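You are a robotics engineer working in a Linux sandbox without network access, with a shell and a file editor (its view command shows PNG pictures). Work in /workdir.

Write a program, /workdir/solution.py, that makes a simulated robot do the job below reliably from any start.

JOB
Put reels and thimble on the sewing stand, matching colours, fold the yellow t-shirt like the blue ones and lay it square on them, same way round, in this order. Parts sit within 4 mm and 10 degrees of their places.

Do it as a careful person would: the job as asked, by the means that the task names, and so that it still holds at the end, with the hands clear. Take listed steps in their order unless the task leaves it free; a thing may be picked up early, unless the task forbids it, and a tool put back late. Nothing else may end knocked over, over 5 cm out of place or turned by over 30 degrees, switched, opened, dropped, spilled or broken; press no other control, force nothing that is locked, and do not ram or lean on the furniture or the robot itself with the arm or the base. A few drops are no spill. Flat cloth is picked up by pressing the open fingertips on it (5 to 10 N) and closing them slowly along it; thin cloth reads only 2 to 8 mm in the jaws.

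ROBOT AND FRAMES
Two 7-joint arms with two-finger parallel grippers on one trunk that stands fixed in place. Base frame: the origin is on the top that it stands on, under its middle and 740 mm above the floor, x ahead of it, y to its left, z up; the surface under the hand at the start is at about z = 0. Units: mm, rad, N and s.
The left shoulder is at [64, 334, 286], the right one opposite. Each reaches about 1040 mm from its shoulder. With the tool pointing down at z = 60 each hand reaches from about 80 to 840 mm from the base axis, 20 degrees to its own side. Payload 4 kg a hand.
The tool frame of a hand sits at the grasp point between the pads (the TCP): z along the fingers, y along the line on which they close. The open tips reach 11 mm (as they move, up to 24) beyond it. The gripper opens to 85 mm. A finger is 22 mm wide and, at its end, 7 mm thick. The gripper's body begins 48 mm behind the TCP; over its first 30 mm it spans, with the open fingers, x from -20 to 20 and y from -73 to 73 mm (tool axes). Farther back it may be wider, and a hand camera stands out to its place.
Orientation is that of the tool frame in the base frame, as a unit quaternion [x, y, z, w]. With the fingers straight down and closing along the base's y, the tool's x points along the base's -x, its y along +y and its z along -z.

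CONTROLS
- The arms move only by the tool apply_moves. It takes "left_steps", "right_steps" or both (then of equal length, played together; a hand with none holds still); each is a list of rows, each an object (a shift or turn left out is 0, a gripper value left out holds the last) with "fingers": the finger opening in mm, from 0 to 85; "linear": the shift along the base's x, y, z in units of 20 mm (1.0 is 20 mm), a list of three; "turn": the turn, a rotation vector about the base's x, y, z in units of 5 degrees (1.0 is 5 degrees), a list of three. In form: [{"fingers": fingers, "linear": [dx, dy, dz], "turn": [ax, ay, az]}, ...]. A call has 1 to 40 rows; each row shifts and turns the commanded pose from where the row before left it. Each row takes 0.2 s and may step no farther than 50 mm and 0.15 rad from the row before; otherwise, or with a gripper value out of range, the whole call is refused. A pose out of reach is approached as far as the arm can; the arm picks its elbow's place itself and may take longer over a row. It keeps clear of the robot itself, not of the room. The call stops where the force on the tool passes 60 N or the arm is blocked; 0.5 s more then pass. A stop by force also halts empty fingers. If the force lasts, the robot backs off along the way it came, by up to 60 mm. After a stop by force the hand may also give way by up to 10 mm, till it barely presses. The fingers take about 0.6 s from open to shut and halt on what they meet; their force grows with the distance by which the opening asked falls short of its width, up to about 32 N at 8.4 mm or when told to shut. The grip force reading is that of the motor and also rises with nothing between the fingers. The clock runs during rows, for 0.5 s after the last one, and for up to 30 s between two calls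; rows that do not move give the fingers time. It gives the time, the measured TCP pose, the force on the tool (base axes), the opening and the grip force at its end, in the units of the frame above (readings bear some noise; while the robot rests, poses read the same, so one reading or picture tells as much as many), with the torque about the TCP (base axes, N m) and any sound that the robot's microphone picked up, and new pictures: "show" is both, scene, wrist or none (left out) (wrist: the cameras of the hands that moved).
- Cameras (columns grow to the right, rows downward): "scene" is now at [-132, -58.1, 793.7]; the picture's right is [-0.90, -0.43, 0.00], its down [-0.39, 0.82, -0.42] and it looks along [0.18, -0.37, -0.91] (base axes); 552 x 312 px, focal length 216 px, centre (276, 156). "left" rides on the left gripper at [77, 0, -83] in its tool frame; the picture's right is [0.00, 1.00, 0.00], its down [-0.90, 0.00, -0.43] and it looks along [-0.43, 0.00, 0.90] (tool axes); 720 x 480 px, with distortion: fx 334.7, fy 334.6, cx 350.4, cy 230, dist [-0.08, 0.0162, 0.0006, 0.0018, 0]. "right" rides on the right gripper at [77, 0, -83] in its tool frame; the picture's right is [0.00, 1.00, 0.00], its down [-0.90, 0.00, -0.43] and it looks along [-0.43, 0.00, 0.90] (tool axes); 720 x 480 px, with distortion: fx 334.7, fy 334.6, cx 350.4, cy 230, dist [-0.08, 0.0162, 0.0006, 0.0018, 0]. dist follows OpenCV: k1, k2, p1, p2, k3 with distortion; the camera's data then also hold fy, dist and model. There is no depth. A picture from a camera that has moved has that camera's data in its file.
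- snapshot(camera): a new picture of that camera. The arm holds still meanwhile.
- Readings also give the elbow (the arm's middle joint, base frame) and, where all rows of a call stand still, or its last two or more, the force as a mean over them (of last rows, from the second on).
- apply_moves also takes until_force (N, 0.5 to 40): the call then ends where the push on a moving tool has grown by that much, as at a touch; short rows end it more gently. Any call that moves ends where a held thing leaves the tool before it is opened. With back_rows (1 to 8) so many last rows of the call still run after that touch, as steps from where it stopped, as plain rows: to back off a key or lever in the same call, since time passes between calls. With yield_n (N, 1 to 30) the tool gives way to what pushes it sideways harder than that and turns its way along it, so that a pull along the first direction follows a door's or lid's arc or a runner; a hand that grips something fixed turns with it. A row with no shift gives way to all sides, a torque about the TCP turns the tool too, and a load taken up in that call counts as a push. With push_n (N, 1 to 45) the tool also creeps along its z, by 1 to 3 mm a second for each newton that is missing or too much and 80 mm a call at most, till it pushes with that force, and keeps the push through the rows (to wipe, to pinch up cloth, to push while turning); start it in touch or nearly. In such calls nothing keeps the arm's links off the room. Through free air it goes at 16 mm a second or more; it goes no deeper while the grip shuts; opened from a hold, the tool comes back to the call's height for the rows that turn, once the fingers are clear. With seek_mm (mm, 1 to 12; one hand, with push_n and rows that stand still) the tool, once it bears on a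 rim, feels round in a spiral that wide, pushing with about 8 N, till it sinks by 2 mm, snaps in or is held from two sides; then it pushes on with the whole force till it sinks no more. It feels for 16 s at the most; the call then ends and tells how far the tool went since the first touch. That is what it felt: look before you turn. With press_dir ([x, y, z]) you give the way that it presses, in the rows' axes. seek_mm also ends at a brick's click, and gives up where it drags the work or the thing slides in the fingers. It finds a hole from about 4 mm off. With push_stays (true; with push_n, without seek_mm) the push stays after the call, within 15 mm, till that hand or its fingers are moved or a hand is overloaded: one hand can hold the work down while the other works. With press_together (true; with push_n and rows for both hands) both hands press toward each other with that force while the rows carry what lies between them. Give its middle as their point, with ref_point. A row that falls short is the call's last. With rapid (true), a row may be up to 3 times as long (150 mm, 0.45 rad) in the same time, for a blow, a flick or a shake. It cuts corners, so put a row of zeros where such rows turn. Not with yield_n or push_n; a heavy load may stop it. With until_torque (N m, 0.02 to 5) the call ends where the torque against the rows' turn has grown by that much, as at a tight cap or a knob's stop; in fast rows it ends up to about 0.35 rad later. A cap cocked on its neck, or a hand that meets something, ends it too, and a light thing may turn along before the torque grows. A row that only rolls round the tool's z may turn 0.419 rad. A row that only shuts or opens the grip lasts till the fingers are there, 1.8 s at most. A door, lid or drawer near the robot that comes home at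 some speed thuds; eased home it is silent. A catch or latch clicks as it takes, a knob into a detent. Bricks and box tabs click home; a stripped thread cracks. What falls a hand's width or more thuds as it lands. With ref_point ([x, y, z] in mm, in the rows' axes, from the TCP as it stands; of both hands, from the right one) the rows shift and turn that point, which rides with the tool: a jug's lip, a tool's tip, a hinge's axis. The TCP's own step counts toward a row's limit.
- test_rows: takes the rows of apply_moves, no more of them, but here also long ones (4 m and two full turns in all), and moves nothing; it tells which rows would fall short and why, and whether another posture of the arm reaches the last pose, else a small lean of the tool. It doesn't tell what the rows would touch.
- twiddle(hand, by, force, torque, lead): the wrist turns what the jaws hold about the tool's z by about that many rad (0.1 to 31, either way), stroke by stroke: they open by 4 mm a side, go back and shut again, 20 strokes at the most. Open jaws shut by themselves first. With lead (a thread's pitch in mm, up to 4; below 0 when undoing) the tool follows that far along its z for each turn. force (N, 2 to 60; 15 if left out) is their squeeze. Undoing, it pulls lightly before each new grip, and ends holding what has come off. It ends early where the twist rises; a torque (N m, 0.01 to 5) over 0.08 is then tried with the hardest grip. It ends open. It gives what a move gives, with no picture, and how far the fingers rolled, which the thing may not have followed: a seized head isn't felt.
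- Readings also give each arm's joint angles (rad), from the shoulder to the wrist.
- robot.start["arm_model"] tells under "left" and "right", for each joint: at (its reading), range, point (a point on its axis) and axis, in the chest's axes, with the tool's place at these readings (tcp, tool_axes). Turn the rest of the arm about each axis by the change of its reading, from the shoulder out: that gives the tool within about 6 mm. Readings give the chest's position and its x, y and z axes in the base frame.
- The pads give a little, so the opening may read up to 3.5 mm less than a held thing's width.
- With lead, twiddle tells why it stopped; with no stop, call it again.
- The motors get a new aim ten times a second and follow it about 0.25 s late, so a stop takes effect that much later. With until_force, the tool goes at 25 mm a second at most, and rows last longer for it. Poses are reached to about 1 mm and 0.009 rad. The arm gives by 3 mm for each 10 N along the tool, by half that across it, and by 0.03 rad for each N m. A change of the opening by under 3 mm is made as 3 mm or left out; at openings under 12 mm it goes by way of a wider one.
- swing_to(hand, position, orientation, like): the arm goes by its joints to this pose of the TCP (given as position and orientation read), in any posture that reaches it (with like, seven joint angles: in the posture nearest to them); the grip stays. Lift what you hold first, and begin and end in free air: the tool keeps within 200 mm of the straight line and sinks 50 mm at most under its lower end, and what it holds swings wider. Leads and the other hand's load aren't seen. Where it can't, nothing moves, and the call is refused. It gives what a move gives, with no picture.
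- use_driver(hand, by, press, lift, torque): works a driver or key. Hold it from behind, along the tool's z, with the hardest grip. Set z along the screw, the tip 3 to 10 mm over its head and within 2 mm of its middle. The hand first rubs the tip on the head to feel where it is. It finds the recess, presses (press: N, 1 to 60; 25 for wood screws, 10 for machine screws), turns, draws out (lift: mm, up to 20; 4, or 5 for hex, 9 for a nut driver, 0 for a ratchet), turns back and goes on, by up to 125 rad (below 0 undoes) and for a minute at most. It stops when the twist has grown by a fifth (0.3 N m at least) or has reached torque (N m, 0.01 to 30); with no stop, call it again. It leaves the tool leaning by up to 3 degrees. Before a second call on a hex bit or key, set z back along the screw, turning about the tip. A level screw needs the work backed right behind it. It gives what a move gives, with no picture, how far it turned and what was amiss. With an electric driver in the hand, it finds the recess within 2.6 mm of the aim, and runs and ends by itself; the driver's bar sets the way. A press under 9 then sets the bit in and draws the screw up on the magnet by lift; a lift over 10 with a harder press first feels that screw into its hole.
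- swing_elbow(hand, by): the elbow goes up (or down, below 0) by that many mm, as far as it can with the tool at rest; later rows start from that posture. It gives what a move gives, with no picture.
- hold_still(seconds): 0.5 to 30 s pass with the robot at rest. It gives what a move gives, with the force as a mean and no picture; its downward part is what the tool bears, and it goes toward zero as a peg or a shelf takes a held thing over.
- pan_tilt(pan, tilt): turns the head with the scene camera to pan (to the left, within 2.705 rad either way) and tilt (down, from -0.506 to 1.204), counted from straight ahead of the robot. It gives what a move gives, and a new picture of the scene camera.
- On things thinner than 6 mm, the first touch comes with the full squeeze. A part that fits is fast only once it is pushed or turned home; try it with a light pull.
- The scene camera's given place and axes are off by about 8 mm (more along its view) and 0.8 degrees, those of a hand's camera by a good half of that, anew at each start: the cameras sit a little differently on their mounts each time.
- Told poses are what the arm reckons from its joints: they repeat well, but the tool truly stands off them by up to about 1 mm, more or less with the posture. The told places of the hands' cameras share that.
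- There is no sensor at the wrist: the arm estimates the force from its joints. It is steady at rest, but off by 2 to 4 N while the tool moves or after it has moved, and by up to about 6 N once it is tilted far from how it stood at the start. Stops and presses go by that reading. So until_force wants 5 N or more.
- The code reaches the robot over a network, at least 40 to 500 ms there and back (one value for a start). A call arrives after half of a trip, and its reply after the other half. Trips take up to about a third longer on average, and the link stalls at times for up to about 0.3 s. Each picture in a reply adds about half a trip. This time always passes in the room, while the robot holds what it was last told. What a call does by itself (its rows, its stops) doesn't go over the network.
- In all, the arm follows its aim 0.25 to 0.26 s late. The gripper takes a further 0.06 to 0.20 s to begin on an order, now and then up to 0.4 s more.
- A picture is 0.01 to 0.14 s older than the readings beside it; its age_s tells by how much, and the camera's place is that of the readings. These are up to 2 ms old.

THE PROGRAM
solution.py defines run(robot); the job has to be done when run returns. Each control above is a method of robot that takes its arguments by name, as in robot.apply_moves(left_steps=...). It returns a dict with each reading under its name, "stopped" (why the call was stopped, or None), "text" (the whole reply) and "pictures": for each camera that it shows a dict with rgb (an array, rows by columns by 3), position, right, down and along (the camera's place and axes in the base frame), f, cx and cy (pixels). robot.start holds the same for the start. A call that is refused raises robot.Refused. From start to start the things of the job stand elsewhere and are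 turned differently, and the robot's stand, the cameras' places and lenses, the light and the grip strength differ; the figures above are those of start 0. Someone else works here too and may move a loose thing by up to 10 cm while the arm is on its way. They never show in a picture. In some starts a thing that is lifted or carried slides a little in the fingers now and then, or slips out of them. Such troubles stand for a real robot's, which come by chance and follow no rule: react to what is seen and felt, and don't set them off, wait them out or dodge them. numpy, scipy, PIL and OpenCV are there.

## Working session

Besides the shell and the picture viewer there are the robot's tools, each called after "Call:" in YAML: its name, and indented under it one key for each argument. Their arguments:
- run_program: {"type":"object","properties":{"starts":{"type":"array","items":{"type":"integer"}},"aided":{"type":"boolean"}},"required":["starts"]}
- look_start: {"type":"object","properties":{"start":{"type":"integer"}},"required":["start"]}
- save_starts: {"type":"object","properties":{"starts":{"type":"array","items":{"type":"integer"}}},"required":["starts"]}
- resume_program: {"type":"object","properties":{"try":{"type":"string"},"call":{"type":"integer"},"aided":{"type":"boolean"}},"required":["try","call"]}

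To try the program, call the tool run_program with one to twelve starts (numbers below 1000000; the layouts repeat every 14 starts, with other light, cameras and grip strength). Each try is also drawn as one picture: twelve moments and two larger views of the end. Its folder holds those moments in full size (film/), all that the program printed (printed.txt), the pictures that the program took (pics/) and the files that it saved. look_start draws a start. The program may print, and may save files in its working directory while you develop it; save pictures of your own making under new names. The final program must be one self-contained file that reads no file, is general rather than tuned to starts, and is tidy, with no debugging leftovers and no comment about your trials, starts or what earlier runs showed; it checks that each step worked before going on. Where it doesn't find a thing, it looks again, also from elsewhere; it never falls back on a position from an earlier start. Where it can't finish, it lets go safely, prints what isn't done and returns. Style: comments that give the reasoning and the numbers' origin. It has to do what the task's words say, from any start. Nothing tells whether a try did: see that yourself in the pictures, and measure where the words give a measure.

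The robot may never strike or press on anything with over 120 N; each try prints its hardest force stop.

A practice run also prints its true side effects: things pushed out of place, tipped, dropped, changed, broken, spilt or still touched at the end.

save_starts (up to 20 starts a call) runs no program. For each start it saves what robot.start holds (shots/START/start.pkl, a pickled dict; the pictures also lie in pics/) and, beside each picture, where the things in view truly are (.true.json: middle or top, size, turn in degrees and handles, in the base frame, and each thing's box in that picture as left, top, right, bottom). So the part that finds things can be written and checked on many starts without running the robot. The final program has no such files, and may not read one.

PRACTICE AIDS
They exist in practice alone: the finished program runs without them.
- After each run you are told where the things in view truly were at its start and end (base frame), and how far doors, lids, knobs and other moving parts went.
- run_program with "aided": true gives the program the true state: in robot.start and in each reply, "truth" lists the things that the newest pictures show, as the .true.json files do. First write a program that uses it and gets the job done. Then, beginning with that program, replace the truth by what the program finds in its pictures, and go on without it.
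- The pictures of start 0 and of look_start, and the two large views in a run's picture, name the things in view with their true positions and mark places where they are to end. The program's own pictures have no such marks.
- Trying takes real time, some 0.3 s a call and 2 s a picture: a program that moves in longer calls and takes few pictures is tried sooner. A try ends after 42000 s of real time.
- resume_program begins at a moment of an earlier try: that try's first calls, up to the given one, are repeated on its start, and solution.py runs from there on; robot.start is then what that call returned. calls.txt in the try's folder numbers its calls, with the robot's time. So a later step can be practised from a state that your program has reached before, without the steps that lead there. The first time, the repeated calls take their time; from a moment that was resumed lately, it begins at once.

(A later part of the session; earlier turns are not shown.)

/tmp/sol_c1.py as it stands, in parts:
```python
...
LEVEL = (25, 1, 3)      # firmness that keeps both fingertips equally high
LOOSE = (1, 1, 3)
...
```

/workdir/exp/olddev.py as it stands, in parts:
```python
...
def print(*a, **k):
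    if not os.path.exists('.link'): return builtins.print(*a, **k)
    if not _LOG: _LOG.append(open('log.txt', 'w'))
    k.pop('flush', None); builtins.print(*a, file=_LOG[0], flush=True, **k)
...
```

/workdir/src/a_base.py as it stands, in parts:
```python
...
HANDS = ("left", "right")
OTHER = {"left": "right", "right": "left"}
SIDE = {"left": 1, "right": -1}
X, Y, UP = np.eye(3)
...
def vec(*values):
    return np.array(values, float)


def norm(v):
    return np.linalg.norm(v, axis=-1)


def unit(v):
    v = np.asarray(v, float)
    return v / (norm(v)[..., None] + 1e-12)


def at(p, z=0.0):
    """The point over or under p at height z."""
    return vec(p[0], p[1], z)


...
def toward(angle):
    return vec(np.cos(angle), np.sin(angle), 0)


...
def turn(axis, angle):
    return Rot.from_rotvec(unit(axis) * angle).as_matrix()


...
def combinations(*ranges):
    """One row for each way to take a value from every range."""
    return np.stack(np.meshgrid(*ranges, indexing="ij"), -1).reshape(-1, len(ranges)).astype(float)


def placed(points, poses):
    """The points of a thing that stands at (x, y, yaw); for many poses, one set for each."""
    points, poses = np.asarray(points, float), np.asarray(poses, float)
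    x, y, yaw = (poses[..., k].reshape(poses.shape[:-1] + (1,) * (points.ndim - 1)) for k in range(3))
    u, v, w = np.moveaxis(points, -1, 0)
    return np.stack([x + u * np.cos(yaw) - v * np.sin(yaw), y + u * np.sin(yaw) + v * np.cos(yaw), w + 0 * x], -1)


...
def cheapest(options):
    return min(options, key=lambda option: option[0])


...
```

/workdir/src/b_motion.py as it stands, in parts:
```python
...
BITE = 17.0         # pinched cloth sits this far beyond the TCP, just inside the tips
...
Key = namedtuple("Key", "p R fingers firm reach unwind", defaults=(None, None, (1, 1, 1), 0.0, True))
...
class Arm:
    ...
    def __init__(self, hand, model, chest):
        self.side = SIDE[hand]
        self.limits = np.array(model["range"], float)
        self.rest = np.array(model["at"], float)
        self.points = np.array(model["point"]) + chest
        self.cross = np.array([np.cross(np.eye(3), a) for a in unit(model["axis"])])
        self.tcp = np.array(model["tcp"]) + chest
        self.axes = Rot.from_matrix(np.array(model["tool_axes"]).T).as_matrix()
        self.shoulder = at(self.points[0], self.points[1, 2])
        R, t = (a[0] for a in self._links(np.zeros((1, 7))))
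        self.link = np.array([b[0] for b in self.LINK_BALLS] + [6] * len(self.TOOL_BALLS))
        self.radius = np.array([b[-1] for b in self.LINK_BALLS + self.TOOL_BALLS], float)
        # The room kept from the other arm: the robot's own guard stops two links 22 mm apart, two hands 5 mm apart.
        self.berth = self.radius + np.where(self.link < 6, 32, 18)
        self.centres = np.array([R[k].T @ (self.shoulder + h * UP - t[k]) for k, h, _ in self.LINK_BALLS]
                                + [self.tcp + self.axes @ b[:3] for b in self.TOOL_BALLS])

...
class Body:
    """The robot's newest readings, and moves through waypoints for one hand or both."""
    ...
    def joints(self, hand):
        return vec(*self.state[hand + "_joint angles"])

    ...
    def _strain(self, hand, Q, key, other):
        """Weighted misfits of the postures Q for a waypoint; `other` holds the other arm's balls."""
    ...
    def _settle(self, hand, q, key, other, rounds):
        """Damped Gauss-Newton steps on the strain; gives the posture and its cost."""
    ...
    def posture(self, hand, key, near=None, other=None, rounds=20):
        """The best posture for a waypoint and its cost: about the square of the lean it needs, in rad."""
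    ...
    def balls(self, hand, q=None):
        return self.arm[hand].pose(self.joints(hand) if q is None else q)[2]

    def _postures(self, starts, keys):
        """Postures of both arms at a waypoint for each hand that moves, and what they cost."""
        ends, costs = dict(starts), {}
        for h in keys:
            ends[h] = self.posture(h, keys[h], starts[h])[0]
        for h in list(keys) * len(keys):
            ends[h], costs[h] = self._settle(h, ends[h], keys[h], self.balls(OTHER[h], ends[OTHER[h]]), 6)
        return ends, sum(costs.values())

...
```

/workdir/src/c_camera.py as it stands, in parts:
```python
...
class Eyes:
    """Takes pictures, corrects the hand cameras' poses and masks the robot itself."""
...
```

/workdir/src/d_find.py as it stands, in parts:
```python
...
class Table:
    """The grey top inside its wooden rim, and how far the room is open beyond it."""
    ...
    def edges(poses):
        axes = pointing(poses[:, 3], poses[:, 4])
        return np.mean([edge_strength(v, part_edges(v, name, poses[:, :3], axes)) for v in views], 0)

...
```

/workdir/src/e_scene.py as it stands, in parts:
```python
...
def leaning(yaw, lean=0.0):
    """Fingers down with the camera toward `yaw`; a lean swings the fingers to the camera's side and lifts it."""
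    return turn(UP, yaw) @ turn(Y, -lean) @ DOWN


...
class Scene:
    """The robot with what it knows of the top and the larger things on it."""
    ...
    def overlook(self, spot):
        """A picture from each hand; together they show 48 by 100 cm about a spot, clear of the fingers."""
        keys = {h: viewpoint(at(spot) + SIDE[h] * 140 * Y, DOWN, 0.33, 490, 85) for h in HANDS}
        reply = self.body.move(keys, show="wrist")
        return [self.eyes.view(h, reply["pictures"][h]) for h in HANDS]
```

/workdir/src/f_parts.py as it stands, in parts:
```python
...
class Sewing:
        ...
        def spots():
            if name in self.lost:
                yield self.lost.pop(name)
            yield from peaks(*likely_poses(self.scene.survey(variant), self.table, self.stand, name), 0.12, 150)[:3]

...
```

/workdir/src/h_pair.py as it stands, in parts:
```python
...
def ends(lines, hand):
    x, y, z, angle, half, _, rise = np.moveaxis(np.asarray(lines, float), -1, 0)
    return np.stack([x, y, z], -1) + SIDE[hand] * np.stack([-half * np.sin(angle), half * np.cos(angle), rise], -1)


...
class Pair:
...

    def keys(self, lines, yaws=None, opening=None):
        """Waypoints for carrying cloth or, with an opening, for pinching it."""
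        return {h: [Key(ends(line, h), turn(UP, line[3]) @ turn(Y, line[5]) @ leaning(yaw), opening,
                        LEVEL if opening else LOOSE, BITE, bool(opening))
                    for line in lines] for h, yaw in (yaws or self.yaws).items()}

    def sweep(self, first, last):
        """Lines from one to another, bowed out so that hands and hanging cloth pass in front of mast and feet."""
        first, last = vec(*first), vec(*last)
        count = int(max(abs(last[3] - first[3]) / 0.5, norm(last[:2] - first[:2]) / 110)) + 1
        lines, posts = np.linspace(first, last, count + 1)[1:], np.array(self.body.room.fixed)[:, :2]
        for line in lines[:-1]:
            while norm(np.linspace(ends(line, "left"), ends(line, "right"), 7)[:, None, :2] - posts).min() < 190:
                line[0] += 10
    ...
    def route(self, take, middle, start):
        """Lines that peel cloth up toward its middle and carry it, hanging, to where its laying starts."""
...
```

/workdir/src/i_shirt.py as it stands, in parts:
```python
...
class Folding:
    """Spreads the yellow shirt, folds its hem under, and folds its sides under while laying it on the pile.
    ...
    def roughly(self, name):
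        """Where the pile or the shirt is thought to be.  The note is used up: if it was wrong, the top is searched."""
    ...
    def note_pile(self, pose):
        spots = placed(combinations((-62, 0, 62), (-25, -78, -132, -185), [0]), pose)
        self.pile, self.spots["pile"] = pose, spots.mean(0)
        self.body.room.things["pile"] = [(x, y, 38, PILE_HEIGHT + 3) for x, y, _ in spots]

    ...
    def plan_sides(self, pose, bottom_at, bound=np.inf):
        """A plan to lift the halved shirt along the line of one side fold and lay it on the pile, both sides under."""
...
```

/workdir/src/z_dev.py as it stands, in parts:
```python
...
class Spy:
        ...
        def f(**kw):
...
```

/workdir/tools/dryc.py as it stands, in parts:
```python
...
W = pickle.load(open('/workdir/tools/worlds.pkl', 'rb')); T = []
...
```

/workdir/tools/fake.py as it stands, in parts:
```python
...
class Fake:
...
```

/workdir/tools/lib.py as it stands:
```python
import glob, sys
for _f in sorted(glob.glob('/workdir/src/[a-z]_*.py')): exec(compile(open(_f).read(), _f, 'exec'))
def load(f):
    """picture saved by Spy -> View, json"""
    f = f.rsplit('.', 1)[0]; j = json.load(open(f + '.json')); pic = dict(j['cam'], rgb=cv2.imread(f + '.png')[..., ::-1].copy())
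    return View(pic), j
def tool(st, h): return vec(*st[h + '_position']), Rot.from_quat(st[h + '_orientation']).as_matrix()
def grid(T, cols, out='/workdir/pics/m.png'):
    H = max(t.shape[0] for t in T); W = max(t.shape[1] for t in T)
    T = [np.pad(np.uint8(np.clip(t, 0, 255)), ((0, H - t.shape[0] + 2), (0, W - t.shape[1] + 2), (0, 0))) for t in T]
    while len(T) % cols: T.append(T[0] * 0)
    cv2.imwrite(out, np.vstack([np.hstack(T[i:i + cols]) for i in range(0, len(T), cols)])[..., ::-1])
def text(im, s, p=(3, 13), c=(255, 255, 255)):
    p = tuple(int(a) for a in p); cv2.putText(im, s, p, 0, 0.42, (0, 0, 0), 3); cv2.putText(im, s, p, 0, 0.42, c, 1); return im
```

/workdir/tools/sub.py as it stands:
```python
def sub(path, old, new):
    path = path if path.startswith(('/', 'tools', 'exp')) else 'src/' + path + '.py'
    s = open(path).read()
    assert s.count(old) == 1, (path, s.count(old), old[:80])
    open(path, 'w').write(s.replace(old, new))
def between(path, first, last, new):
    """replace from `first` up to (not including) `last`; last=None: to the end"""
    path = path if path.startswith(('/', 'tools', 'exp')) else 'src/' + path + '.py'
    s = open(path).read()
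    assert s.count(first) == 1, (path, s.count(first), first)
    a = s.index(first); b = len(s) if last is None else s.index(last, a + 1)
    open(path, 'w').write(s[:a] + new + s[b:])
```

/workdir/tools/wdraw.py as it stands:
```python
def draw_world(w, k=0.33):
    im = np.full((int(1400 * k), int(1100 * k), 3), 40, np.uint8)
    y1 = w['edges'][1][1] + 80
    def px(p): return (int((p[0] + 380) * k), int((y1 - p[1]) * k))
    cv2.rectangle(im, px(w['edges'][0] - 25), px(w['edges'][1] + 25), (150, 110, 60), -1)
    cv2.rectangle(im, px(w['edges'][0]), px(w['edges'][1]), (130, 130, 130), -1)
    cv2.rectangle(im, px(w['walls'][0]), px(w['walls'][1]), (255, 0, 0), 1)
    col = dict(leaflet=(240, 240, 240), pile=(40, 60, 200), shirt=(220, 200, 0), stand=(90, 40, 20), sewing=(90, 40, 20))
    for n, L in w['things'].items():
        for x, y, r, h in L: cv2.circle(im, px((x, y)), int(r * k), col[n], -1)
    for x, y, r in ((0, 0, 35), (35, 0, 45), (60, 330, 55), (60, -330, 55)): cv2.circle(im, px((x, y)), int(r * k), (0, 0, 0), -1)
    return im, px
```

```bash
cd /workdir && cat > /tmp/pg.py <<'EOF'
exec(open('/workdir/tools/dryc.py').read().split("for arg in sys.argv")[0])
s = int(sys.argv[1]); w = W[s]; f = Fake(s)
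rp = f.reply; f.reply = lambda text='': dict(rp(text), pictures={h: None for h in HANDS})
sc = Scene.__new__(Scene); b = sc.body = Body(f); sc.eyes = Eyes.__new__(Eyes); sc.eyes.view = lambda *a: None
sc.table = tb = Table.__new__(Table); tb.edges, tb.walls, tb.middle = w['edges'], w['walls'], at(w['edges'].mean(0))
b.room.low, b.room.high = tb.walls; b.room.things = dict(w['things']); f.room = b.room
b.room.things['stand'] = [(*w['things']['stand'][0][:2], 72, 90)]
sc.cloth = {'shirt': np.mean(w['things']['shirt'], 0)}; F = Folding(sc); F.roughly('shirt'); F.note_pile(w['pile'].copy()); home = F.spots['pile']
print(s, home, w['pile'][2] * 57.3, b.room.things['stand'], tb.edges.ravel())
sc.overlook(vec(260, 0, 0))
for goal in eval(sys.argv[2]):
    F.note_pile(w['pile'] + at(vec(*goal, 0) - home))
    for neck in ((149, 6, np.pi / 2), (147, 8, np.pi / 2 - .23)):
        cost, yaws, take, lay = F.plan_sides(vec(*neck), lambda x: -205)
        grips, keys = F.pair.keys([take], yaws, 30), F.pair.keys([*F.pair.route(take, placed((0, -110, 0), neck), lay[0]), *lay[1::2]], yaws)
        P = {h: b.joints(h) for h in HANDS}; cs = []
        for ks in zip(*[grips[h] + keys[h] for h in HANDS]):
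            P, c = b._postures(P, dict(zip(HANDS, ks))); cs.append(c)
        print(goal, round(cost, 1), vec(*yaws.values()), take[[0, 1, 3]], lay[-1][[0, 1, 3]], vec(*cs), flush=True)
EOF
G="[(240,510),(255,440),(255,370),(255,300),(250,230)]"; python3 /tmp/pg.py 5 "$G" > /tmp/a.txt & python3 /tmp/pg.py 10 "$G" > /tmp/b.txt; wait; cat /tmp/a.txt /tmp/b.txt; cat /tmp/g7.txt | awk 'NR%3==0 || /LEG/'
```

```text
5 [211.3 585.    0. ] 100.02545849999998 [(np.float64(53.9153125), np.float64(-159.9375), 72, 90)] [-342.5 -423.5  364.5  822.5]
(240, 510) 8.3 [ 1.6 -1.6] [260.5 -74.   -1.6] [253.4 431.1  -1.4] [0.1 0.  0.5 0.1 0.1 0.2 1.2 2.6 1.7 0.9 0.3]
(240, 510) 8.7 [ 1.6 -1.6] [237.3 -95.3  -1.8] [253.4 431.1  -1.4] [0.2 0.1 0.8 0.  0.2 0.2 1.2 2.6 1.7 0.9 0.3]
(255, 440) 6.7 [ 1.6 -1.6] [260.5 -74.   -1.6] [268.4 361.1  -1.4] [0.1 0.  0.5 0.  0.2 0.5 1.3 2.5 0.8 0.3]
(255, 440) 7.7 [ 1.6 -1.6] [237.3 -95.3  -1.8] [268.4 361.1  -1.4] [0.2 0.1 0.8 0.1 0.1 0.6 0.5 1.3 2.5 0.8 0.3]
(255, 370) 7.2 [1.6 1.6] [260.5 -74.   -1.6] [268.4 291.1  -1.4] [0.2 0.1 1.  0.2 0.1 1.4 0.6 2.1 0.5 0.8]
(255, 370) 7.7 [1.6 1.6] [237.3 -95.3  -1.8] [268.4 291.1  -1.4] [0.3 0.2 1.3 0.2 0.1 1.4 0.6 2.1 0.5 0.8]
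(255, 300) 3.6 [ 1.6 -1.6] [260.5 -74.   -1.6] [268.4 221.1  -1.4] [0.1 0.  0.5 0.  0.1 0.3 1.6 0.4 0.2]
(255, 300) 4.0 [ 1.6 -1.6] [237.3 -95.3  -1.8] [268.4 221.1  -1.4] [0.2 0.1 0.8 0.  0.1 0.3 1.6 0.4 0.2]
(250, 230) 3.3 [ 1.6 -1.6] [260.5 -74.   -1.6] [263.4 151.1  -1.4] [0.1 0.  0.5 0.1 0.  0.1 1.9 0.1 0. ]
(250, 230) 3.7 [ 1.6 -1.6] [237.3 -95.3  -1.8] [263.4 151.1  -1.4] [0.2 0.1 0.8 0.1 0.  0.1 1.9 0.1 0. ]
10 [ 82.4 564.4   0. ] 70.5675285 [(np.float64(-7.55140625), np.float64(-161.38609375), 72, 90)] [-349.5 -423.5  364.5  822.5]
(240, 510) 15.2 [-1.6  1.6] [260.5 -74.    1.6] [212.9 434.7   1.2] [0.4 0.5 0.5 2.9 1.6 2.7 3.7 0.7 0.7 0.4 0.5]
(240, 510) 12.8 [-1.6 -1.6] [237.3 -95.3   1.3] [212.9 434.7   1.2] [0.3 0.2 0.3 1.4 2.3 2.5 3.7 0.7 0.7 0.2 0.2]
(255, 440) 16.8 [-1.6 -1.6] [260.5  86.    1.6] [281.2 515.6   1.2] [4.6 0.3 2.1 1.6 2.  1.5 1.2 1.1 0.9 0.6 0.2 0.3]
(255, 440) 17.1 [-1.6 -1.6] [237.3 -95.3   1.3] [227.9 364.7   1.2] [0.3 0.2 0.3 3.7 2.8 1.4 5.9 1.1 0.5 0.2 0.4]
(255, 370) 10.7 [-1.6  1.6] [260.5 -74.    1.6] [227.9 294.7   1.2] [0.4 0.5 0.5 1.4 1.6 2.6 1.3 0.5 0.7 0.7]
(255, 370) 16.0 [-1.6 -1.6] [237.3 -95.3   1.3] [227.9 294.7   1.2] [0.3 0.2 0.3 4.6 4.  2.6 1.3 1.4 0.3 0.7]
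(255, 300) 11.1 [-1.6 -1.6] [260.5 -74.    1.6] [227.9 224.7   1.2] [0.5 0.2 0.2 2.7 3.  1.7 0.6 1.2 0.5]
(255, 300) 9.8 [-1.6 -1.6] [237.3 -95.3   1.3] [227.9 224.7   1.2] [0.3 0.2 0.3 1.6 3.  1.7 0.6 1.2 0.5]
(250, 230) 7.4 [ 1.6 -1.6] [260.5 -74.    1.6] [222.9 154.7   1.2] [0.  0.  0.6 0.9 1.5 1.3 1.7 0.9 0.1]
(250, 230) 6.8 [ 1.6 -1.6] [237.3 -95.3   1.3] [222.9 154.7   1.2] [0.1 0.  0.1 0.7 1.5 1.3 1.7 0.9 0.1]
7:0  out 4;  grab 32;  spread 56;  flatten 92;  halve 113;  LEG [[361, 226, 281], [546, -74, 280]]
      116 3 6 [535,234,674] [0.2,0.4,-0.0,1.1,0.0,1.6,-0.3] [241,74,657] [1.1,0.3,0.0,1.3,0.3,1.7,-1.7]
      147 5 6 [499,221,651] [0.2,0.3,-0.0,1.3,0.0,1.6,-0.5] [332,19,643] [0.9,0.3,0.0,1.4,0.2,1.5,-1.2]
      145 13 14 [464,211,626] [0.3,0.3,-0.0,1.5,0.0,1.5,-0.6] [434,-32,627] [0.7,0.4,-0.0,1.3,0.1,1.4,-0.6]
      207 6 6 [430,203,600] [0.3,0.2,-0.0,1.7,0.0,1.5,-0.8] [547,-76,607] [0.5,0.6,0.0,1.1,-0.0,1.5,-0.0]
  LEG [[327, 144, 254], [618, -23, 253]]
      123 6 6 [396,142,583] [0.5,0.2,-0.0,1.7,-0.0,1.4,-1.0] [512,-43,578] [0.6,0.6,-0.0,1.2,0.1,1.2,-0.1]
  LEG [[333, 49, 227], [651, 40, 226]]
      72 6 6 [364,102,570] [0.6,0.2,-0.0,1.8,-0.0,1.3,-1.1] [484,-10,537] [0.6,0.6,-0.0,1.3,0.3,0.9,-0.3]
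  LEG [[377, -37, 200], [645, 97, 200]]
      57 9 6 [281,64,511] [0.8,0.2,-0.1,2.0,0.1,0.6,-1.4] [472,40,479] [0.7,0.7,-0.1,1.3,0.5,0.7,-0.5]
  LEG [[442, -5, 110], [580, 64, 110]]
      72 15 11 [249,73,457] [0.5,0.3,-0.5,2.1,1.1,0.4,-2.3] [483,74,472] [0.8,0.8,0.0,1.2,0.4,0.8,-0.5]
      47 15 11 [272,-33,413] [1.0,0.5,0.0,1.9,0.8,0.7,-1.9] [537,56,449] [0.7,0.9,-0.0,1.1,0.1,1.1,-0.2]
  LEG [[442, -5, 40], [580, 64, 40]]
      39 15 11 [284,-63,354] [1.1,0.7,-0.0,1.8,0.9,0.7,-2.0] [558,51,400] [0.7,0.9,-0.0,1.1,0.0,1.1,-0.2]
  LEG [[429, 105, 130], [556, 24, 130]]
      35 15 11 [275,-51,309] [1.1,0.8,0.0,1.9,1.1,0.7,-2.2] [554,59,355] [0.7,1.0,0.0,1.1,0.1,1.0,-0.3]
      34 15 11 [256,9,339] [1.0,0.6,0.0,2.1,1.3,0.6,-2.1] [556,74,392] [0.7,1.0,0.0,1.0,0.1,1.2,-0.7]
      38 15 11 [261,85,384] [0.9,0.4,0.0,2.3,1.4,0.4,-1.8] [574,28,431] [0.6,0.9,-0.0,1.0,-0.0,1.2,-0.9]
  LEG [[448, 105, 427], [575, 24, 427]]
      36 15 11 [395,195,569] [-0.0,0.2,-0.5,1.8,-0.1,0.9,0.1] [581,-31,578] [0.5,0.8,-0.0,0.9,-0.2,1.5,-1.1]
      39 15 11 [454,234,684] [0.2,0.2,-0.0,1.4,-0.4,1.5,0.3] [544,-36,704] [0.5,0.7,-0.0,0.6,-0.1,1.7,-1.2]
  LEG [[415, 130, 422], [490, 0, 422]]
      40 15 11 [481,248,719] [0.2,0.3,-0.0,1.2,-0.5,1.7,0.4] [525,-35,746] [0.6,0.7,0.0,0.4,-0.1,1.8,-1.3]
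      36 15 11 [467,278,708] [0.1,0.2,-0.0,1.3,-0.5,1.7,0.7] [494,-12,748] [0.6,0.6,0.0,0.5,-0.0,1.9,-1.6]
  LEG [[391, 140, 417], [398, -10, 417]]
      38 15 11 [476,288,700] [0.1,0.3,0.0,1.3,-0.5,1.7,0.9] [463,-7,747] [0.7,0.5,-0.0,0.7,0.0,1.9,-1.8]
      46 15 11 [515,254,696] [0.2,0.4,-0.0,1.2,-0.4,1.9,1.0] [398,-12,743] [0.8,0.4,-0.0,1.0,-0.0,1.8,-2.3]
  LEG [[368, 133, 412], [304, -3, 412]]
      42 15 11 [512,251,693] [0.2,0.4,-0.0,1.2,-0.4,1.9,1.2] [374,-14,741] [0.8,0.3,0.0,1.1,-0.0,1.8,-2.5]
      43 15 11 [507,245,688] [0.2,0.3,-0.0,1.2,-0.4,1.9,1.6] [336,-19,738] [0.8,0.3,0.0,1.2,-0.1,1.7,-2.8]
  LEG [[337, 111, 407], [218, 18, 407]]
      37 15 11 [499,229,690] [0.2,0.3,0.0,1.2,-0.4,1.9,1.7] [343,-36,731] [0.8,0.2,0.0,1.2,-0.2,1.7,-2.9]
      42 15 11 [462,216,700] [0.3,0.2,0.0,1.3,-0.4,1.8,2.0] [387,-83,693] [0.7,0.2,0.1,1.3,-0.5,1.7,-2.9]
      43 15 11 [415,135,723] [0.5,0.2,-0.0,1.3,-0.2,1.8,2.0] [406,-130,628] [0.6,0.2,0.1,1.6,-0.8,1.7,-2.9]
  LEG [[293, 78, 402], [145, 50, 402]]
      41 15 13 [416,110,716] [0.6,0.3,0.0,1.2,-0.2,1.9,2.1] [399,-153,573] [0.5,0.2,0.0,1.7,-0.9,1.7,-2.9]
      46 15 13 [401,80,710] [0.6,0.3,0.0,1.3,-0.2,1.9,2.2] [358,-179,492] [0.5,0.2,0.0,2.0,-1.2,1.6,-2.9]
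  LEG [[304, 19, 314], [156, -8, 314]]
      50 14 11 [415,88,660] [0.6,0.3,0.0,1.4,-0.3,1.7,2.3] [358,-194,487] [0.4,0.2,0.0,2.1,-1.0,1.5,-2.9]
  LEG [[326, -96, 300], [177, -124, 300]]
      45 14 11 [414,57,598] [0.7,0.4,0.0,1.5,-0.5,1.4,2.4] [378,-248,488] [0.3,0.2,0.0,2.1,-0.7,1.6,-2.9]
  LEG [[338, -164, 229], [190, -191, 229]]
      41 14 11 [454,-23,524] [0.7,0.6,-0.0,1.3,-0.6,1.3,2.4] [380,-292,482] [0.1,0.2,0.0,2.1,-0.4,1.5,-2.9]
  LEG [[328, -108, 177], [179, -135, 177]]
      42 14 11 [444,-35,498] [0.8,0.6,-0.0,1.4,-0.5,1.2,2.5] [358,-293,461] [0.1,0.2,-0.0,2.2,-0.5,1.3,-2.8]
  LEG [[317, -49, 120], [169, -76, 120]]
      34 14 11 [346,5,440] [0.8,0.5,0.0,1.8,-0.3,0.8,2.4] [300,-237,372] [0.3,0.4,-0.1,2.4,-0.9,0.8,-2.1]
  LEG [[310, -10, 94], [161, -37, 94]]
      34 15 13 [337,61,411] [0.8,0.5,-0.0,2.0,-0.4,0.6,2.6] [290,-198,347] [0.5,0.5,-0.0,2.4,-1.2,0.7,-2.0]
  LEG [[308, 9, 64], [156, -18, 64]]
      33 15 13 [332,87,392] [0.7,0.5,-0.0,2.1,-0.5,0.5,2.7] [272,-173,348] [0.6,0.5,-0.1,2.4,-1.2,0.6,-2.1]
  LEG [[380, 86, 233], [194, -94, 233]]
      36 15 11 [314,140,462] [0.6,0.3,0.0,2.1,-0.5,0.6,2.3] [270,-141,446] [0.6,0.2,-0.1,2.3,-0.6,0.8,-2.9]
      35 15 11 [323,164,468] [0.6,0.2,0.0,2.2,-0.6,0.6,2.1] [286,-152,453] [0.6,0.2,-0.1,2.2,-0.6,0.9,-2.4]
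      35 15 11 [320,122,495] [0.7,0.2,-0.0,2.0,-0.2,0.7,1.3] [279,-93,484] [0.8,0.2,-0.1,2.1,-0.4,1.0,-2.4]
      49 9 7 [320,103,511] [0.7,0.2,-0.0,2.0,-0.1,0.8,0.7] [304,-76,490] [0.8,0.3,0.0,2.0,-0.3,1.2,-2.0]
      55 9 7 [325,93,525] [0.7,0.2,-0.0,1.9,0.0,0.9,0.3] [302,-63,505] [0.8,0.3,0.0,1.9,-0.3,1.2,-1.7]
      64 6 6 [338,90,538] [0.7,0.2,0.0,1.9,0.0,1.0,-0.1] [289,-61,522] [0.8,0.2,-0.0,1.9,-0.2,1.2,-1.4]
      63 6 6 [363,86,551] [0.7,0.3,0.0,1.8,0.0,1.1,-0.4] [250,-25,540] [0.8,0.2,-0.2,1.9,-0.0,1.3,-1.3]
  LEG [[333, 125, 266], [224, -132, 266]]
  LEG [[300, 146, 300], [300, -153, 300]]
  finish 169;  out 174; cpu 47
```

```bash
cd /workdir && python3 - <<'EOF'
exec(open('tools/sub.py').read())
between('h_pair', "    def sweep(self", "    # ---- planning", '''    def sweep(self, first, last):
        """Lines from one to another, bowed out so that hands and hanging cloth pass in front of mast and feet."""
        def cramped(line):
            cloth = np.linspace(ends(line, "left"), ends(line, "right"), 7)
            return (norm(cloth[:, None, :2] - np.array(self.body.room.fixed)[:, :2]).min() < 190
                    or any(norm(at(ends(line, h) - arm.shoulder)) < 300 for h, arm in self.body.arm.items()))

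        first, last = vec(*first), vec(*last)
        count = int(max(abs(last[3] - first[3]) / 0.5, norm(last[:2] - first[:2]) / 110)) + 1
        lines = np.linspace(first, last, count + 1)[1:]
        for line in lines[:-1]:
            while cramped(line):
                line[0] += 10
        return list(lines)

''')
EOF
G="[(240,510),(200,545),(255,470)]"; python3 /tmp/pg.py 5 "$G" > /tmp/a.txt & python3 /tmp/pg.py 10 "$G" > /tmp/b.txt; wait; cat /tmp/a.txt /tmp/b.txt
```

```text
5 [211.3 585.    0. ] 100.02545849999998 [(np.float64(53.9153125), np.float64(-159.9375), 72, 90)] [-342.5 -423.5  364.5  822.5]
(240, 510) 8.3 [ 1.6 -1.6] [260.5 -74.   -1.6] [253.4 431.1  -1.4] [0.1 0.  0.5 0.1 0.1 0.2 1.2 2.6 1.7 0.9 0.3]
(240, 510) 8.7 [ 1.6 -1.6] [237.3 -95.3  -1.8] [253.4 431.1  -1.4] [0.2 0.1 0.8 0.  0.2 0.2 1.2 2.6 1.7 0.9 0.3]
(200, 545) 20.0 [-1.6 -1.6] [260.5 -74.    1.6] [213.4 466.1   1.7] [0.5 0.2 0.3 3.9 1.1 6.1 3.8 1.  1.5 0.5 0.8]
(200, 545) 24.5 [ 1.6 -1.6] [237.3 -95.3  -1.8] [213.4 466.1  -1.4] [0.2 0.1 0.8 0.1 0.1 1.1 0.8 3.2 5.6 8.8 1.6 1.6]
(255, 470) 9.9 [ 1.6 -1.6] [260.5 -74.   -1.6] [268.4 391.1  -1.4] [0.1 0.  0.5 0.  0.2 0.2 1.8 1.6 4.4 0.2 0.3]
(255, 470) 10.4 [ 1.6 -1.6] [237.3 -95.3  -1.8] [268.4 391.1  -1.4] [0.2 0.1 0.8 0.  0.2 0.3 1.8 1.6 4.4 0.2 0.3]
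10 [ 82.4 564.4   0. ] 70.5675285 [(np.float64(-7.55140625), np.float64(-161.38609375), 72, 90)] [-349.5 -423.5  364.5  822.5]
(240, 510) 15.2 [-1.6 -1.6] [260.5 -74.    1.6] [212.9 434.7   1.2] [0.5 0.2 0.2 2.2 0.9 2.2 6.7 0.7 0.7 0.2 0.2]
(240, 510) 14.5 [-1.6 -1.6] [237.3 -95.3   1.3] [212.9 434.7   1.2] [0.3 0.2 0.3 3.3 3.7 0.8 3.7 0.7 0.7 0.2 0.2]
(200, 545) 21.5 [-1.6  1.6] [260.5 -74.    1.6] [172.9 469.7   1.2] [0.4 0.5 0.5 1.6 1.  1.  0.8 9.2 4.2 0.9 0.4 0.4]
(200, 545) 20.6 [-1.6 -1.6] [273.8  60.5   1.3] [226.2 620.6   1.2] [5.1 0.2 3.2 1.2 2.1 0.8 0.7 0.8 1.1 2.4 1.  0.5 0.4 0.6]
(255, 470) 13.4 [-1.6 -1.6] [260.5 -74.    1.6] [227.9 394.7   1.2] [0.5 0.2 0.2 2.6 1.3 2.9 3.4 0.8 0.6 0.2 0.3]
(255, 470) 14.2 [-1.6 -1.6] [237.3 -95.3   1.3] [227.9 394.7   1.2] [0.3 0.2 0.3 4.3 1.2 1.  4.6 0.8 0.6 0.2 0.3]
```

```bash
cd /workdir && python3 - <<'EOF'
exec(open('tools/sub.py').read())
sub('/tmp/pg.py', "cs.append(c)\n", """cs.append(c)
            if os.environ.get('V'):
                for h, k in zip(HANDS, ks):
                    e = b._strain(h, P[h][None], k, b.balls(OTHER[h], P[OTHER[h]]))[0]
                    print('   ', h[0], np.int_(k.p), np.int_(b.balls(h, P[h])[6]), P[h], 'pos', round(norm(e[:3]), 1), 'tw', e[3:6], 'lim', round(norm(e[6:13]), 1), 'el', round(e[13], 1), 'room', {int(i): round(float(e[14 + i]), 1) for i in np.flatnonzero(e[14:32] > .1)}, 'arm', {int(i): round(float(e[32 + i]), 1) for i in np.flatnonzero(e[32:] > .1)})
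""")
sub('/tmp/pg.py', ", (147, 8, np.pi / 2 - .23))", ",)")
EOF
V=1 python3 /tmp/pg.py 5 "[(240,510)]" > /tmp/a.txt & V=1 python3 /tmp/pg.py 10 "[(240,510)]" > /tmp/b.txt; wait; cat /tmp/a.txt /tmp/b.txt
```

```text
5 [211.3 585.    0. ] 100.02545849999998 [(np.float64(53.9153125), np.float64(-159.9375), 72, 90)] [-342.5 -423.5  364.5  822.5]
    l [338 -74   0] [417 -72 316] [ 0.8  0.9  0.   1.5 -0.2  0.9 -0.7] pos 0.0 tw [-0.  -0.2  0. ] lim 0.0 el 0.0 room {} arm {}
    r [183 -74   0] [242 -75 321] [ 0.9  0.6  0.   2.3 -0.4  0.4  2.6] pos 0.0 tw [-0.   0.2 -0. ] lim 0.0 el 0.0 room {} arm {}
    l [323   6 130] [369   9 453] [ 0.8  0.5 -0.   1.8 -0.1  1.  -1.3] pos 0.1 tw [ 0.1 -0.1 -0. ] lim 0.0 el -0.0 room {} arm {}
    r [196 -74 130] [200 -70 456] [ 1.1  0.2 -0.   2.2  0.   0.7  2.6] pos 0.0 tw [0. 0. 0.] lim 0.0 el -0.0 room {} arm {}
    l [324   6 427] [396 104 729] [ 0.6  0.2 -0.   1.2 -0.4  1.7 -1.2] pos 0.0 tw [-0.1 -0.4  0. ] lim 0.0 el -0.0 room {} arm {}
    r [196 -74 427] [322 -52 727] [ 0.3  0.2 -0.7  1.3 -0.2  1.9  2.7] pos 0.0 tw [-0.2  0.4  0. ] lim 0.1 el -0.5 room {} arm {}
    l [349  99 420] [392 108 744] [ 0.6  0.2  0.   1.2 -0.1  1.8 -1.1] pos 0.0 tw [ 0.  -0.1 -0. ] lim 0.2 el 0.0 room {} arm {}
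    r [214  30 420] [219  39 747] [ 1.2  0.2 -0.   1.2  0.   1.8  2.5] pos 0.0 tw [ 0.  0. -0.] lim 0.0 el -0.0 room {} arm {}
    l [333 191 414] [438 203 723] [ 0.1  0.2 -0.3  1.3 -0.1  1.9 -0.8] pos 0.0 tw [ 0.1 -0.3 -0. ] lim 0.0 el -0.2 room {} arm {}
    r [192 136 414] [194 136 740] [ 1.3  0.4  0.   0.9 -0.   1.8  2.2] pos 0.0 tw [-0. -0.  0.] lim 0.0 el 0.0 room {} arm {}
    l [377 283 408] [457 378 709] [-0.3  0.2 -0.3  1.3 -0.2  1.9 -0.3] pos 0.0 tw [-0.2 -0.3 -0. ] lim 0.0 el -0.2 room {} arm {}
    r [231 242 408] [224 211 733] [ 1.3  0.7  0.   0.4 -0.   1.9  2.1] pos 0.0 tw [-0.1 -0.  -0. ] lim 0.0 el 0.0 room {} arm {}
    l [339 375 402] [428 481 697] [-0.7  0.2 -0.4  1.4 -0.2  1.9  0.1] pos 0.1 tw [-0.3 -0.3  0. ] lim 0.0 el -0.3 room {} arm {1: 0.1}
    r [191 349 402] [380 216 631] [ 1.1  0.9  0.3  0.4 -1.   1.8  2.1] pos 0.3 tw [-0.6  0.5 -0. ] lim 0.0 el 0.4 room {} arm {15: 0.1}
    l [329 434 314] [205 574 582] [-2.4  0.2 -1.6  2.  -0.4  1.3  0.8] pos 0.0 tw [-0.5  0.3 -0. ] lim 0.0 el -1.1 room {} arm {11: 0.3}
    r [180 408 314] [338 248 550] [ 1.1  0.9 -0.   0.7 -0.7  1.3  2.1] pos 0.2 tw [-0.6  0.5  0.4] lim 0.0 el -0.0 room {} arm {13: 0.3}
    l [296 618 229] [138 636 514] [-1.9  0.2 -0.7  2.  -0.5  0.9  1.3] pos 0.0 tw [-0.1  0.5 -0. ] lim 0.0 el -0.5 room {} arm {11: 0.1}
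    r [148 592 229] [215 315 389] [ 1.3  1.1  0.   0.8 -1.1  0.5  2.8] pos 0.0 tw [-1.1  0.  -0.1] lim 0.0 el 0.0 room {} arm {13: 0.1}
    l [317 503 120] [229 546 431] [-1.5  0.3 -0.7  2.3 -0.1  0.5  0.8] pos 0.0 tw [-0.2  0.2  0. ] lim 0.0 el -0.6 room {} arm {11: 0.3}
    r [168 477 120] [224 334 408] [ 1.3  1.1  0.   0.7 -0.3  1.   2.1] pos 0.0 tw [-0.5  0.1  0. ] lim 0.0 el 0.0 room {15: 0.2} arm {13: 0.3}
    l [329 444  64] [379 496 382] [-0.5  0.5 -0.   2.1 -0.1  0.7  0.4] pos 0.0 tw [-0.1 -0.2  0. ] lim 0.0 el -0.0 room {} arm {}
    r [177 417  64] [307 333 351] [ 1.2  1.3  0.   0.5 -0.5  1.3  2.2] pos 0.0 tw [-0.3  0.4  0.1] lim 0.0 el 0.0 room {} arm {}
(240, 510) 8.3 [ 1.6 -1.6] [260.5 -74.   -1.6] [253.4 431.1  -1.4] [0.1 0.  0.5 0.1 0.1 0.2 1.2 2.6 1.7 0.9 0.3]
10 [ 82.4 564.4   0. ] 70.5675285 [(np.float64(-7.55140625), np.float64(-161.38609375), 72, 90)] [-349.5 -423.5  364.5  822.5]
    l [183 -74   0] [ 39 -70 293] [ 1.6  0.8  0.   2.   1.   0.6 -2.5] pos 0.4 tw [-0.3  0.5  0. ] lim 0.0 el 0.0 room {} arm {}
    r [338 -74   0] [338 -75 326] [ 0.7  0.7 -0.   2.1 -0.   0.4 -0.7] pos 0.0 tw [-0.  0.  0.] lim 0.0 el -0.0 room {} arm {}
    l [196   6 130] [ 71  86 420] [ 1.5  0.2  0.   2.4  1.1  0.4 -2. ] pos 0.0 tw [-0.   0.5 -0. ] lim 0.0 el 0.0 room {} arm {}
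    r [323 -74 130] [324 -76 456] [ 0.8  0.4 -0.   2.  -0.   0.8 -1.3] pos 0.0 tw [-0. -0.  0.] lim 0.0 el -0.0 room {} arm {}
    l [196   6 427] [ 92 -77 725] [ 1.5  0.2 -0.   1.2  0.4  1.9 -0.8] pos 0.2 tw [0.4 0.1 0.1] lim 0.0 el -0.0 room {} arm {}
    r [324 -74 427] [366 -67 750] [ 0.7  0.2  0.   1.2 -0.1  1.9 -1.3] pos 0.0 tw [-0.1 -0.1  0. ] lim 0.0 el 0.0 room {} arm {}
    l [256 103 420] [322 202 724] [-1.1  0.2 -1.8  1.5 -0.2  1.6 -0.3] pos 0.3 tw [-0.4 -0.  -0.3] lim 0.2 el -1.3 room {} arm {}
    r [388  29 420] [453  -7 738] [ 0.7  0.5  0.   0.8 -0.2  1.9 -1.3] pos 0.0 tw [-0.  -0.2  0. ] lim 0.0 el 0.0 room {} arm {}
    l [337 200 414] [444 418 632] [-0.4  0.2 -0.3  1.6 -0.6  1.9  0.5] pos 0.3 tw [-0.8 -0.  -0.2] lim 0.0 el -0.2 room {} arm {}
    r [472 134 414] [437  89 735] [ 0.8  0.7  0.   0.4 -0.   1.8 -1.3] pos 0.0 tw [0.2 0.  0. ] lim 0.0 el 0.0 room {} arm {}
    l [367 297 408] [462 356 714] [-0.2  0.2 -0.2  1.3 -0.1  1.9  0.2] pos 0.3 tw [-0.3 -0.2 -0.5] lim 0.0 el -0.1 room {} arm {15: 0.7}
    r [506 238 408] [514  65 683] [ 0.7  0.8  0.2  0.4 -0.6  1.6 -1.2] pos 0.6 tw [ 0.5 -0.2 -0. ] lim 0.0 el 0.2 room {} arm {14: 0.7}
    l [118 393 402] [-120  616  406] [-2.8  0.6 -0.9  2.1 -0.4  2.   2.1] pos 0.1 tw [-0.6  1.4 -0.1] lim 0.2 el -1.0 room {} arm {}
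    r [260 343 402] [546 186 419] [ 0.9  1.2  0.5  0.4 -2.   1.9 -1.4] pos 0.1 tw [ 0.2 -1.5  0. ] lim 0.0 el 0.9 room {} arm {}
    l [138 450 314] [243 649 550] [-1.1  0.2 -0.1  1.8 -0.   1.8  1.4] pos 0.0 tw [-0.8 -0.1 -0. ] lim 0.0 el -0.1 room {} arm {}
    r [280 400 314] [247 283 617] [ 1.3  0.9  0.   0.4 -0.   1.4 -1.6] pos 0.0 tw [ 0.4 -0.  -0. ] lim 0.0 el 0.0 room {} arm {}
    l [200 626 229] [218 666 552] [-1.1  0.2 -0.   1.8  0.   1.2  1.5] pos 0.0 tw [-0.1 -0.   0. ] lim 0.0 el -0.0 room {} arm {}
    r [343 576 229] [273 340 444] [ 1.3  1.2  0.   0.4 -0.   0.7 -1.6] pos 0.0 tw [ 0.8 -0.   0. ] lim 0.0 el 0.0 room {} arm {}
    l [161 516 120] [145 590 437] [-1.3  0.2  0.   2.3 -0.2  0.8  1.7] pos 0.0 tw [-0.2  0.1 -0. ] lim 0.0 el 0.0 room {} arm {}
    r [304 466 120] [269 346 422] [ 1.3  1.2  0.   0.4 -0.   1.2 -1.6] pos 0.0 tw [ 0.4 -0.  -0. ] lim 0.0 el 0.0 room {} arm {}
    l [139 460  64] [117 586 364] [-1.4  0.4 -0.   2.4 -0.2  0.7  1.9] pos 0.0 tw [-0.4  0.2 -0.1] lim 0.0 el -0.0 room {} arm {}
    r [285 408  64] [271 352 385] [ 1.3  1.3  0.   0.4 -0.   1.3 -1.6] pos 0.0 tw [ 0.2 -0.  -0. ] lim 0.0 el 0.0 room {} arm {}
(240, 510) 15.2 [-1.6 -1.6] [260.5 -74.    1.6] [212.9 434.7   1.2] [0.5 0.2 0.2 2.2 0.9 2.2 6.7 0.7 0.7 0.2 0.2]
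```

```bash
cd /workdir && python3 - <<'EOF'
exec(open('tools/sub.py').read())
sub('b_motion', "np.where(self.link < 6, 32, 18)", "np.where(self.link < 6, 32, 14)")
s = open('/tmp/pg.py').read().split("for goal in eval")[0] + '''
FO = []
F.pair.plan = lambda folds, *a: FO.__setitem__(slice(None), folds)
def run_(ways):
    P = {h: b.posture(h, ways[h][0])[0] for h in HANDS}; cs = []
    for ks in zip(*[ways[h] for h in HANDS]):
        P, c = b._postures(P, dict(zip(HANDS, ks))); cs.append(c)
    return vec(*cs)
for goal in eval(sys.argv[2]):
    F.note_pile(w['pile'] + at(vec(*goal, 0) - home)); F.plan_sides(vec(149, 6, np.pi / 2), lambda x: -205)
    for take, lay in FO:
        R = []
        for yaws in combinations(*[(np.pi / 2, -np.pi / 2)] * 2)[[0, 1, 3]]:
            cs = run_(F.pair.keys(lay, dict(zip(HANDS, yaws)))); R.append((cs.sum(), yaws, cs, run_(F.pair.keys([take], dict(zip(HANDS, yaws)), 30))))
        print(goal, take[[1, 3]], lay[-1][[0, 1, 3]], *[f'{r[1]} {r[0]:.1f} {r[3]};' for r in R], cheapest(R)[2], flush=True)
'''
open('/tmp/pg2.py', 'w').write(s)
EOF
G="[(240,510),(250,545),(250,580)]"; python3 /tmp/pg2.py 5 "$G" > /tmp/a.txt & python3 /tmp/pg2.py 10 "$G" > /tmp/b.txt; wait; cat /tmp/a.txt /tmp/b.txt
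```

```text
5 [211.3 585.    0. ] 100.02545849999998 [(np.float64(53.9153125), np.float64(-159.9375), 72, 90)] [-342.5 -423.5  364.5  822.5]
(240, 510) [86.   1.6] [225.6 588.7   1.7] [1.6 1.6] 9.8 [3.2]; [ 1.6 -1.6] 7.8 [1.4]; [-1.6 -1.6] 9.3 [4.2]; [2.5 1.4 1.  0.6 0.5 0.4 0.6 0.7]
(240, 510) [86.  -1.6] [225.6 588.7  -1.4] [1.6 1.6] 23.1 [0.1]; [ 1.6 -1.6] 24.2 [0.]; [-1.6 -1.6] 21.7 [0.1]; [3.2 3.5 3.1 3.2 1.  3.  2.7 2.1]
(240, 510) [-74.    1.6] [253.4 431.1   1.7] [1.6 1.6] 53.4 [1.1]; [ 1.6 -1.6] 28.2 [0.3]; [-1.6 -1.6] 8.7 [0.2]; [2.3 1.  1.3 1.  0.7 0.4 1.1 0.9]
(240, 510) [-74.   -1.6] [253.4 431.1  -1.4] [1.6 1.6] 26.7 [0.2]; [ 1.6 -1.6] 11.9 [0.1]; [-1.6 -1.6] 145.4 [0.4]; [1.1 1.7 3.1 1.4 1.9 0.9 1.1 0.6]
(250, 545) [86.   1.6] [235.6 623.7   1.7] [1.6 1.6] 95.4 [3.2]; [ 1.6 -1.6] 87.2 [1.4]; [-1.6 -1.6] 88.0 [4.2]; [79.8  1.5  0.9  0.8  0.5  0.6  0.8  2.3]
(250, 545) [86.  -1.6] [235.6 623.7  -1.4] [1.6 1.6] 26.4 [0.1]; [ 1.6 -1.6] 26.5 [0.]; [-1.6 -1.6] 33.1 [0.1]; [11.6  3.3  2.4  1.5  2.8  1.2  1.2  2.2]
(250, 545) [-74.    1.6] [263.4 466.1   1.7] [1.6 1.6] 8.7 [1.1]; [ 1.6 -1.6] 7.8 [0.3]; [-1.6 -1.6] 7.9 [0.2]; [2.  1.  1.5 1.4 0.8 0.4 0.3 0.3]
(250, 545) [-74.   -1.6] [263.4 466.1  -1.4] [1.6 1.6] 21.0 [0.2]; [ 1.6 -1.6] 20.5 [0.1]; [-1.6 -1.6] 30.3 [0.4]; [1.4 2.3 1.8 8.6 1.9 1.1 2.1 1.3]
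(250, 580) [86.   1.6] [235.6 658.7   1.7] [1.6 1.6] 615.8 [3.2]; [ 1.6 -1.6] 599.9 [1.4]; [-1.6 -1.6] 599.6 [4.2]; [560.4   2.7   1.    0.9   0.9   0.9   1.7  31.1]
(250, 580) [86.  -1.6] [235.6 658.7  -1.4] [1.6 1.6] 164.3 [0.1]; [ 1.6 -1.6] 153.4 [0.]; [-1.6 -1.6] 167.3 [0.1]; [135.5   2.2   2.2   2.6   3.3   3.1   2.8   1.7]
(250, 580) [-74.    1.6] [263.4 501.1   1.7] [1.6 1.6] 12.0 [1.1]; [ 1.6 -1.6] 11.3 [0.3]; [-1.6 -1.6] 11.6 [0.2]; [1.9 1.  1.3 4.8 1.  0.6 0.4 0.3]
(250, 580) [-74.   -1.6] [263.4 501.1  -1.4] [1.6 1.6] 29.1 [0.2]; [ 1.6 -1.6] 23.5 [0.1]; [-1.6 -1.6] 33.0 [0.4]; [2.3 3.3 2.5 7.9 3.2 1.9 1.3 1.1]
10 [ 82.4 564.4   0. ] 70.5675285 [(np.float64(-7.55140625), np.float64(-161.38609375), 72, 90)] [-349.5 -423.5  364.5  822.5]
(240, 510) [86.   1.6] [266.2 585.6   1.2] [1.6 1.6] 5.2 [3.3]; [ 1.6 -1.6] 5.2 [1.4]; [-1.6 -1.6] 5.3 [4.2]; [1.6 0.9 0.6 0.5 0.5 0.3 0.4 0.5]
(240, 510) [86.  -1.6] [266.2 585.6  -1.9] [1.6 1.6] 33.3 [0.1]; [ 1.6 -1.6] 37.5 [0.]; [-1.6 -1.6] 67.6 [0.1]; [ 2.2  3.1  5.3  4.4 10.6  1.2  3.8  2.7]
(240, 510) [-74.    1.6] [212.9 434.7   1.2] [1.6 1.6] 10.1 [0.1]; [ 1.6 -1.6] 10.0 [0.]; [-1.6 -1.6] 10.1 [0.1]; [6.7 0.7 1.  0.7 0.4 0.2 0.1 0.1]
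(240, 510) [-74.   -1.6] [212.9 434.7  -1.9] [1.6 1.6] 228.8 [0.2]; [ 1.6 -1.6] 177.7 [0.1]; [-1.6 -1.6] 199.6 [0.8]; [ 13.3  14.    2.8   5.1   2.7   5.1   4.6 130.1]
(250, 545) [86.   1.6] [276.2 620.6   1.2] [1.6 1.6] 10.4 [3.3]; [ 1.6 -1.6] 8.4 [1.4]; [-1.6 -1.6] 8.4 [4.2]; [3.1 1.1 1.7 0.4 0.3 0.4 0.6 0.7]
(250, 545) [86.  -1.6] [276.2 620.6  -1.9] [1.6 1.6] 82.2 [0.1]; [ 1.6 -1.6] 223.5 [0.]; [-1.6 -1.6] 224.3 [0.1]; [42.8  2.5  2.5  4.4 17.2  7.2  3.8  1.8]
(250, 545) [-74.    1.6] [222.9 469.7   1.2] [1.6 1.6] 6.8 [0.1]; [ 1.6 -1.6] 6.9 [0.]; [-1.6 -1.6] 6.9 [0.1]; [3.3 0.7 0.8 1.  0.6 0.3 0.2 0.1]
(250, 545) [-74.   -1.6] [222.9 469.7  -1.9] [1.6 1.6] 47.5 [0.2]; [ 1.6 -1.6] 34.6 [0.1]; [-1.6 -1.6] 57.2 [0.8]; [ 7.3  2.6  2.4  4.7 11.3  3.3  1.7  1.4]
(250, 580) [86.   1.6] [276.2 655.6   1.2] [1.6 1.6] 177.2 [3.3]; [ 1.6 -1.6] 177.1 [1.4]; [-1.6 -1.6] 177.1 [4.2]; [167.8   1.5   0.8   0.4   0.4   0.6   0.9   4.8]
(250, 580) [86.  -1.6] [276.2 655.6  -1.9] [1.6 1.6] 493.6 [0.1]; [ 1.6 -1.6] 579.3 [0.]; [-1.6 -1.6] 579.3 [0.1]; [459.4   2.1   3.1   3.4   4.5   2.9   1.2  16.9]
(250, 580) [-74.    1.6] [222.9 504.7   1.2] [1.6 1.6] 7.4 [0.1]; [ 1.6 -1.6] 7.4 [0.]; [-1.6 -1.6] 7.4 [0.1]; [2.8 0.7 0.9 1.6 0.7 0.4 0.2 0.2]
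(250, 580) [-74.   -1.6] [222.9 504.7  -1.9] [1.6 1.6] 41.0 [0.2]; [ 1.6 -1.6] 28.4 [0.1]; [-1.6 -1.6] 50.4 [0.8]; [7.3 2.6 3.7 2.6 2.9 3.6 1.7 4.1]
```

```bash
cd /workdir && python3 - <<'EOF'
exec(open('tools/sub.py').read())
sub('b_motion', '''        for h in list(keys) * len(keys):
''', '''        if len(keys) == 2:  # each arm gives way by half
            ends = {h: (q + self._settle(h, q, keys[h], self.balls(OTHER[h], ends[OTHER[h]]), 4)[0]) / 2 for h, q in ends.items()}
        for h in list(keys) * len(keys):
''')
between('h_pair', "    def keys(self", "    def sweep(self", '''    def keys(self, lines, yaws=None, opening=None):
        """Waypoints for carrying cloth or, with an opening, for pinching it."""
        ways = {h: [] for h in HANDS}
        for line in lines:
            # Aloft, hands that are one behind the other lean to their own sides, so that the forearms do not cross.
            ahead = unit(sum(unit(at(line) - at(arm.shoulder)) for arm in self.body.arm.values()))
            spread = max(85 - line[4] * toward(line[3]) @ ahead, 0) / 310 * np.clip(line[2] / 150 - 0.7, 0, 1)
            for h, yaw in (yaws or self.yaws).items():
                R = turn(ahead, -SIDE[h] * spread) @ turn(UP, line[3]) @ turn(Y, line[5]) @ leaning(yaw)
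                ways[h].append(Key(ends(line, h), R, opening, LEVEL if opening else LOOSE, BITE, bool(opening)))
        return ways

''')
EOF
G="[(240,510),(248,540),(248,565)]"; python3 /tmp/pg.py 5 "$G" > /tmp/a.txt & python3 /tmp/pg.py 10 "$G" > /tmp/b.txt; wait; cat /tmp/a.txt /tmp/b.txt
```

```text
5 [211.3 585.    0. ] 100.02545849999998 [(np.float64(53.9153125), np.float64(-159.9375), 72, 90)] [-342.5 -423.5  364.5  822.5]
(240, 510) 5.5 [ 1.6 -1.6] [260.5 -74.   -1.6] [253.4 431.1  -1.4] [0.2 0.  0.8 0.1 0.2 0.4 0.4 1.  0.5 1.  0.3]
(248, 540) 6.5 [ 1.6 -1.6] [260.5 -74.   -1.6] [261.4 461.1  -1.4] [0.2 0.  0.8 0.1 0.2 0.2 0.5 1.6 1.  1.  0.3]
(248, 565) 8.2 [1.6 1.6] [260.5 -74.   -1.6] [261.4 486.1  -1.4] [1.7 0.1 1.2 0.1 0.2 0.2 0.2 0.5 0.2 1.1 1.4 1.2]
10 [ 82.4 564.4   0. ] 70.5675285 [(np.float64(-7.55140625), np.float64(-161.38609375), 72, 90)] [-349.5 -423.5  364.5  822.5]
(240, 510) 12.6 [-1.6 -1.6] [260.5  86.    1.6] [266.2 585.6   1.2] [1.6 0.2 1.  0.4 2.9 0.7 0.7 0.9 1.6 0.9 0.5 0.3 0.5]
(248, 540) 9.1 [-1.6 -1.6] [260.5 -74.    1.6] [220.9 464.7   1.2] [0.1 0.2 0.2 0.6 1.  1.3 3.2 0.7 0.9 0.3 0.2]
(248, 565) 12.9 [-1.6 -1.6] [260.5 -74.    1.6] [220.9 489.7   1.2] [0.1 0.2 0.2 2.6 0.5 2.8 0.8 3.  0.7 1.2 0.3 0.2]
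```

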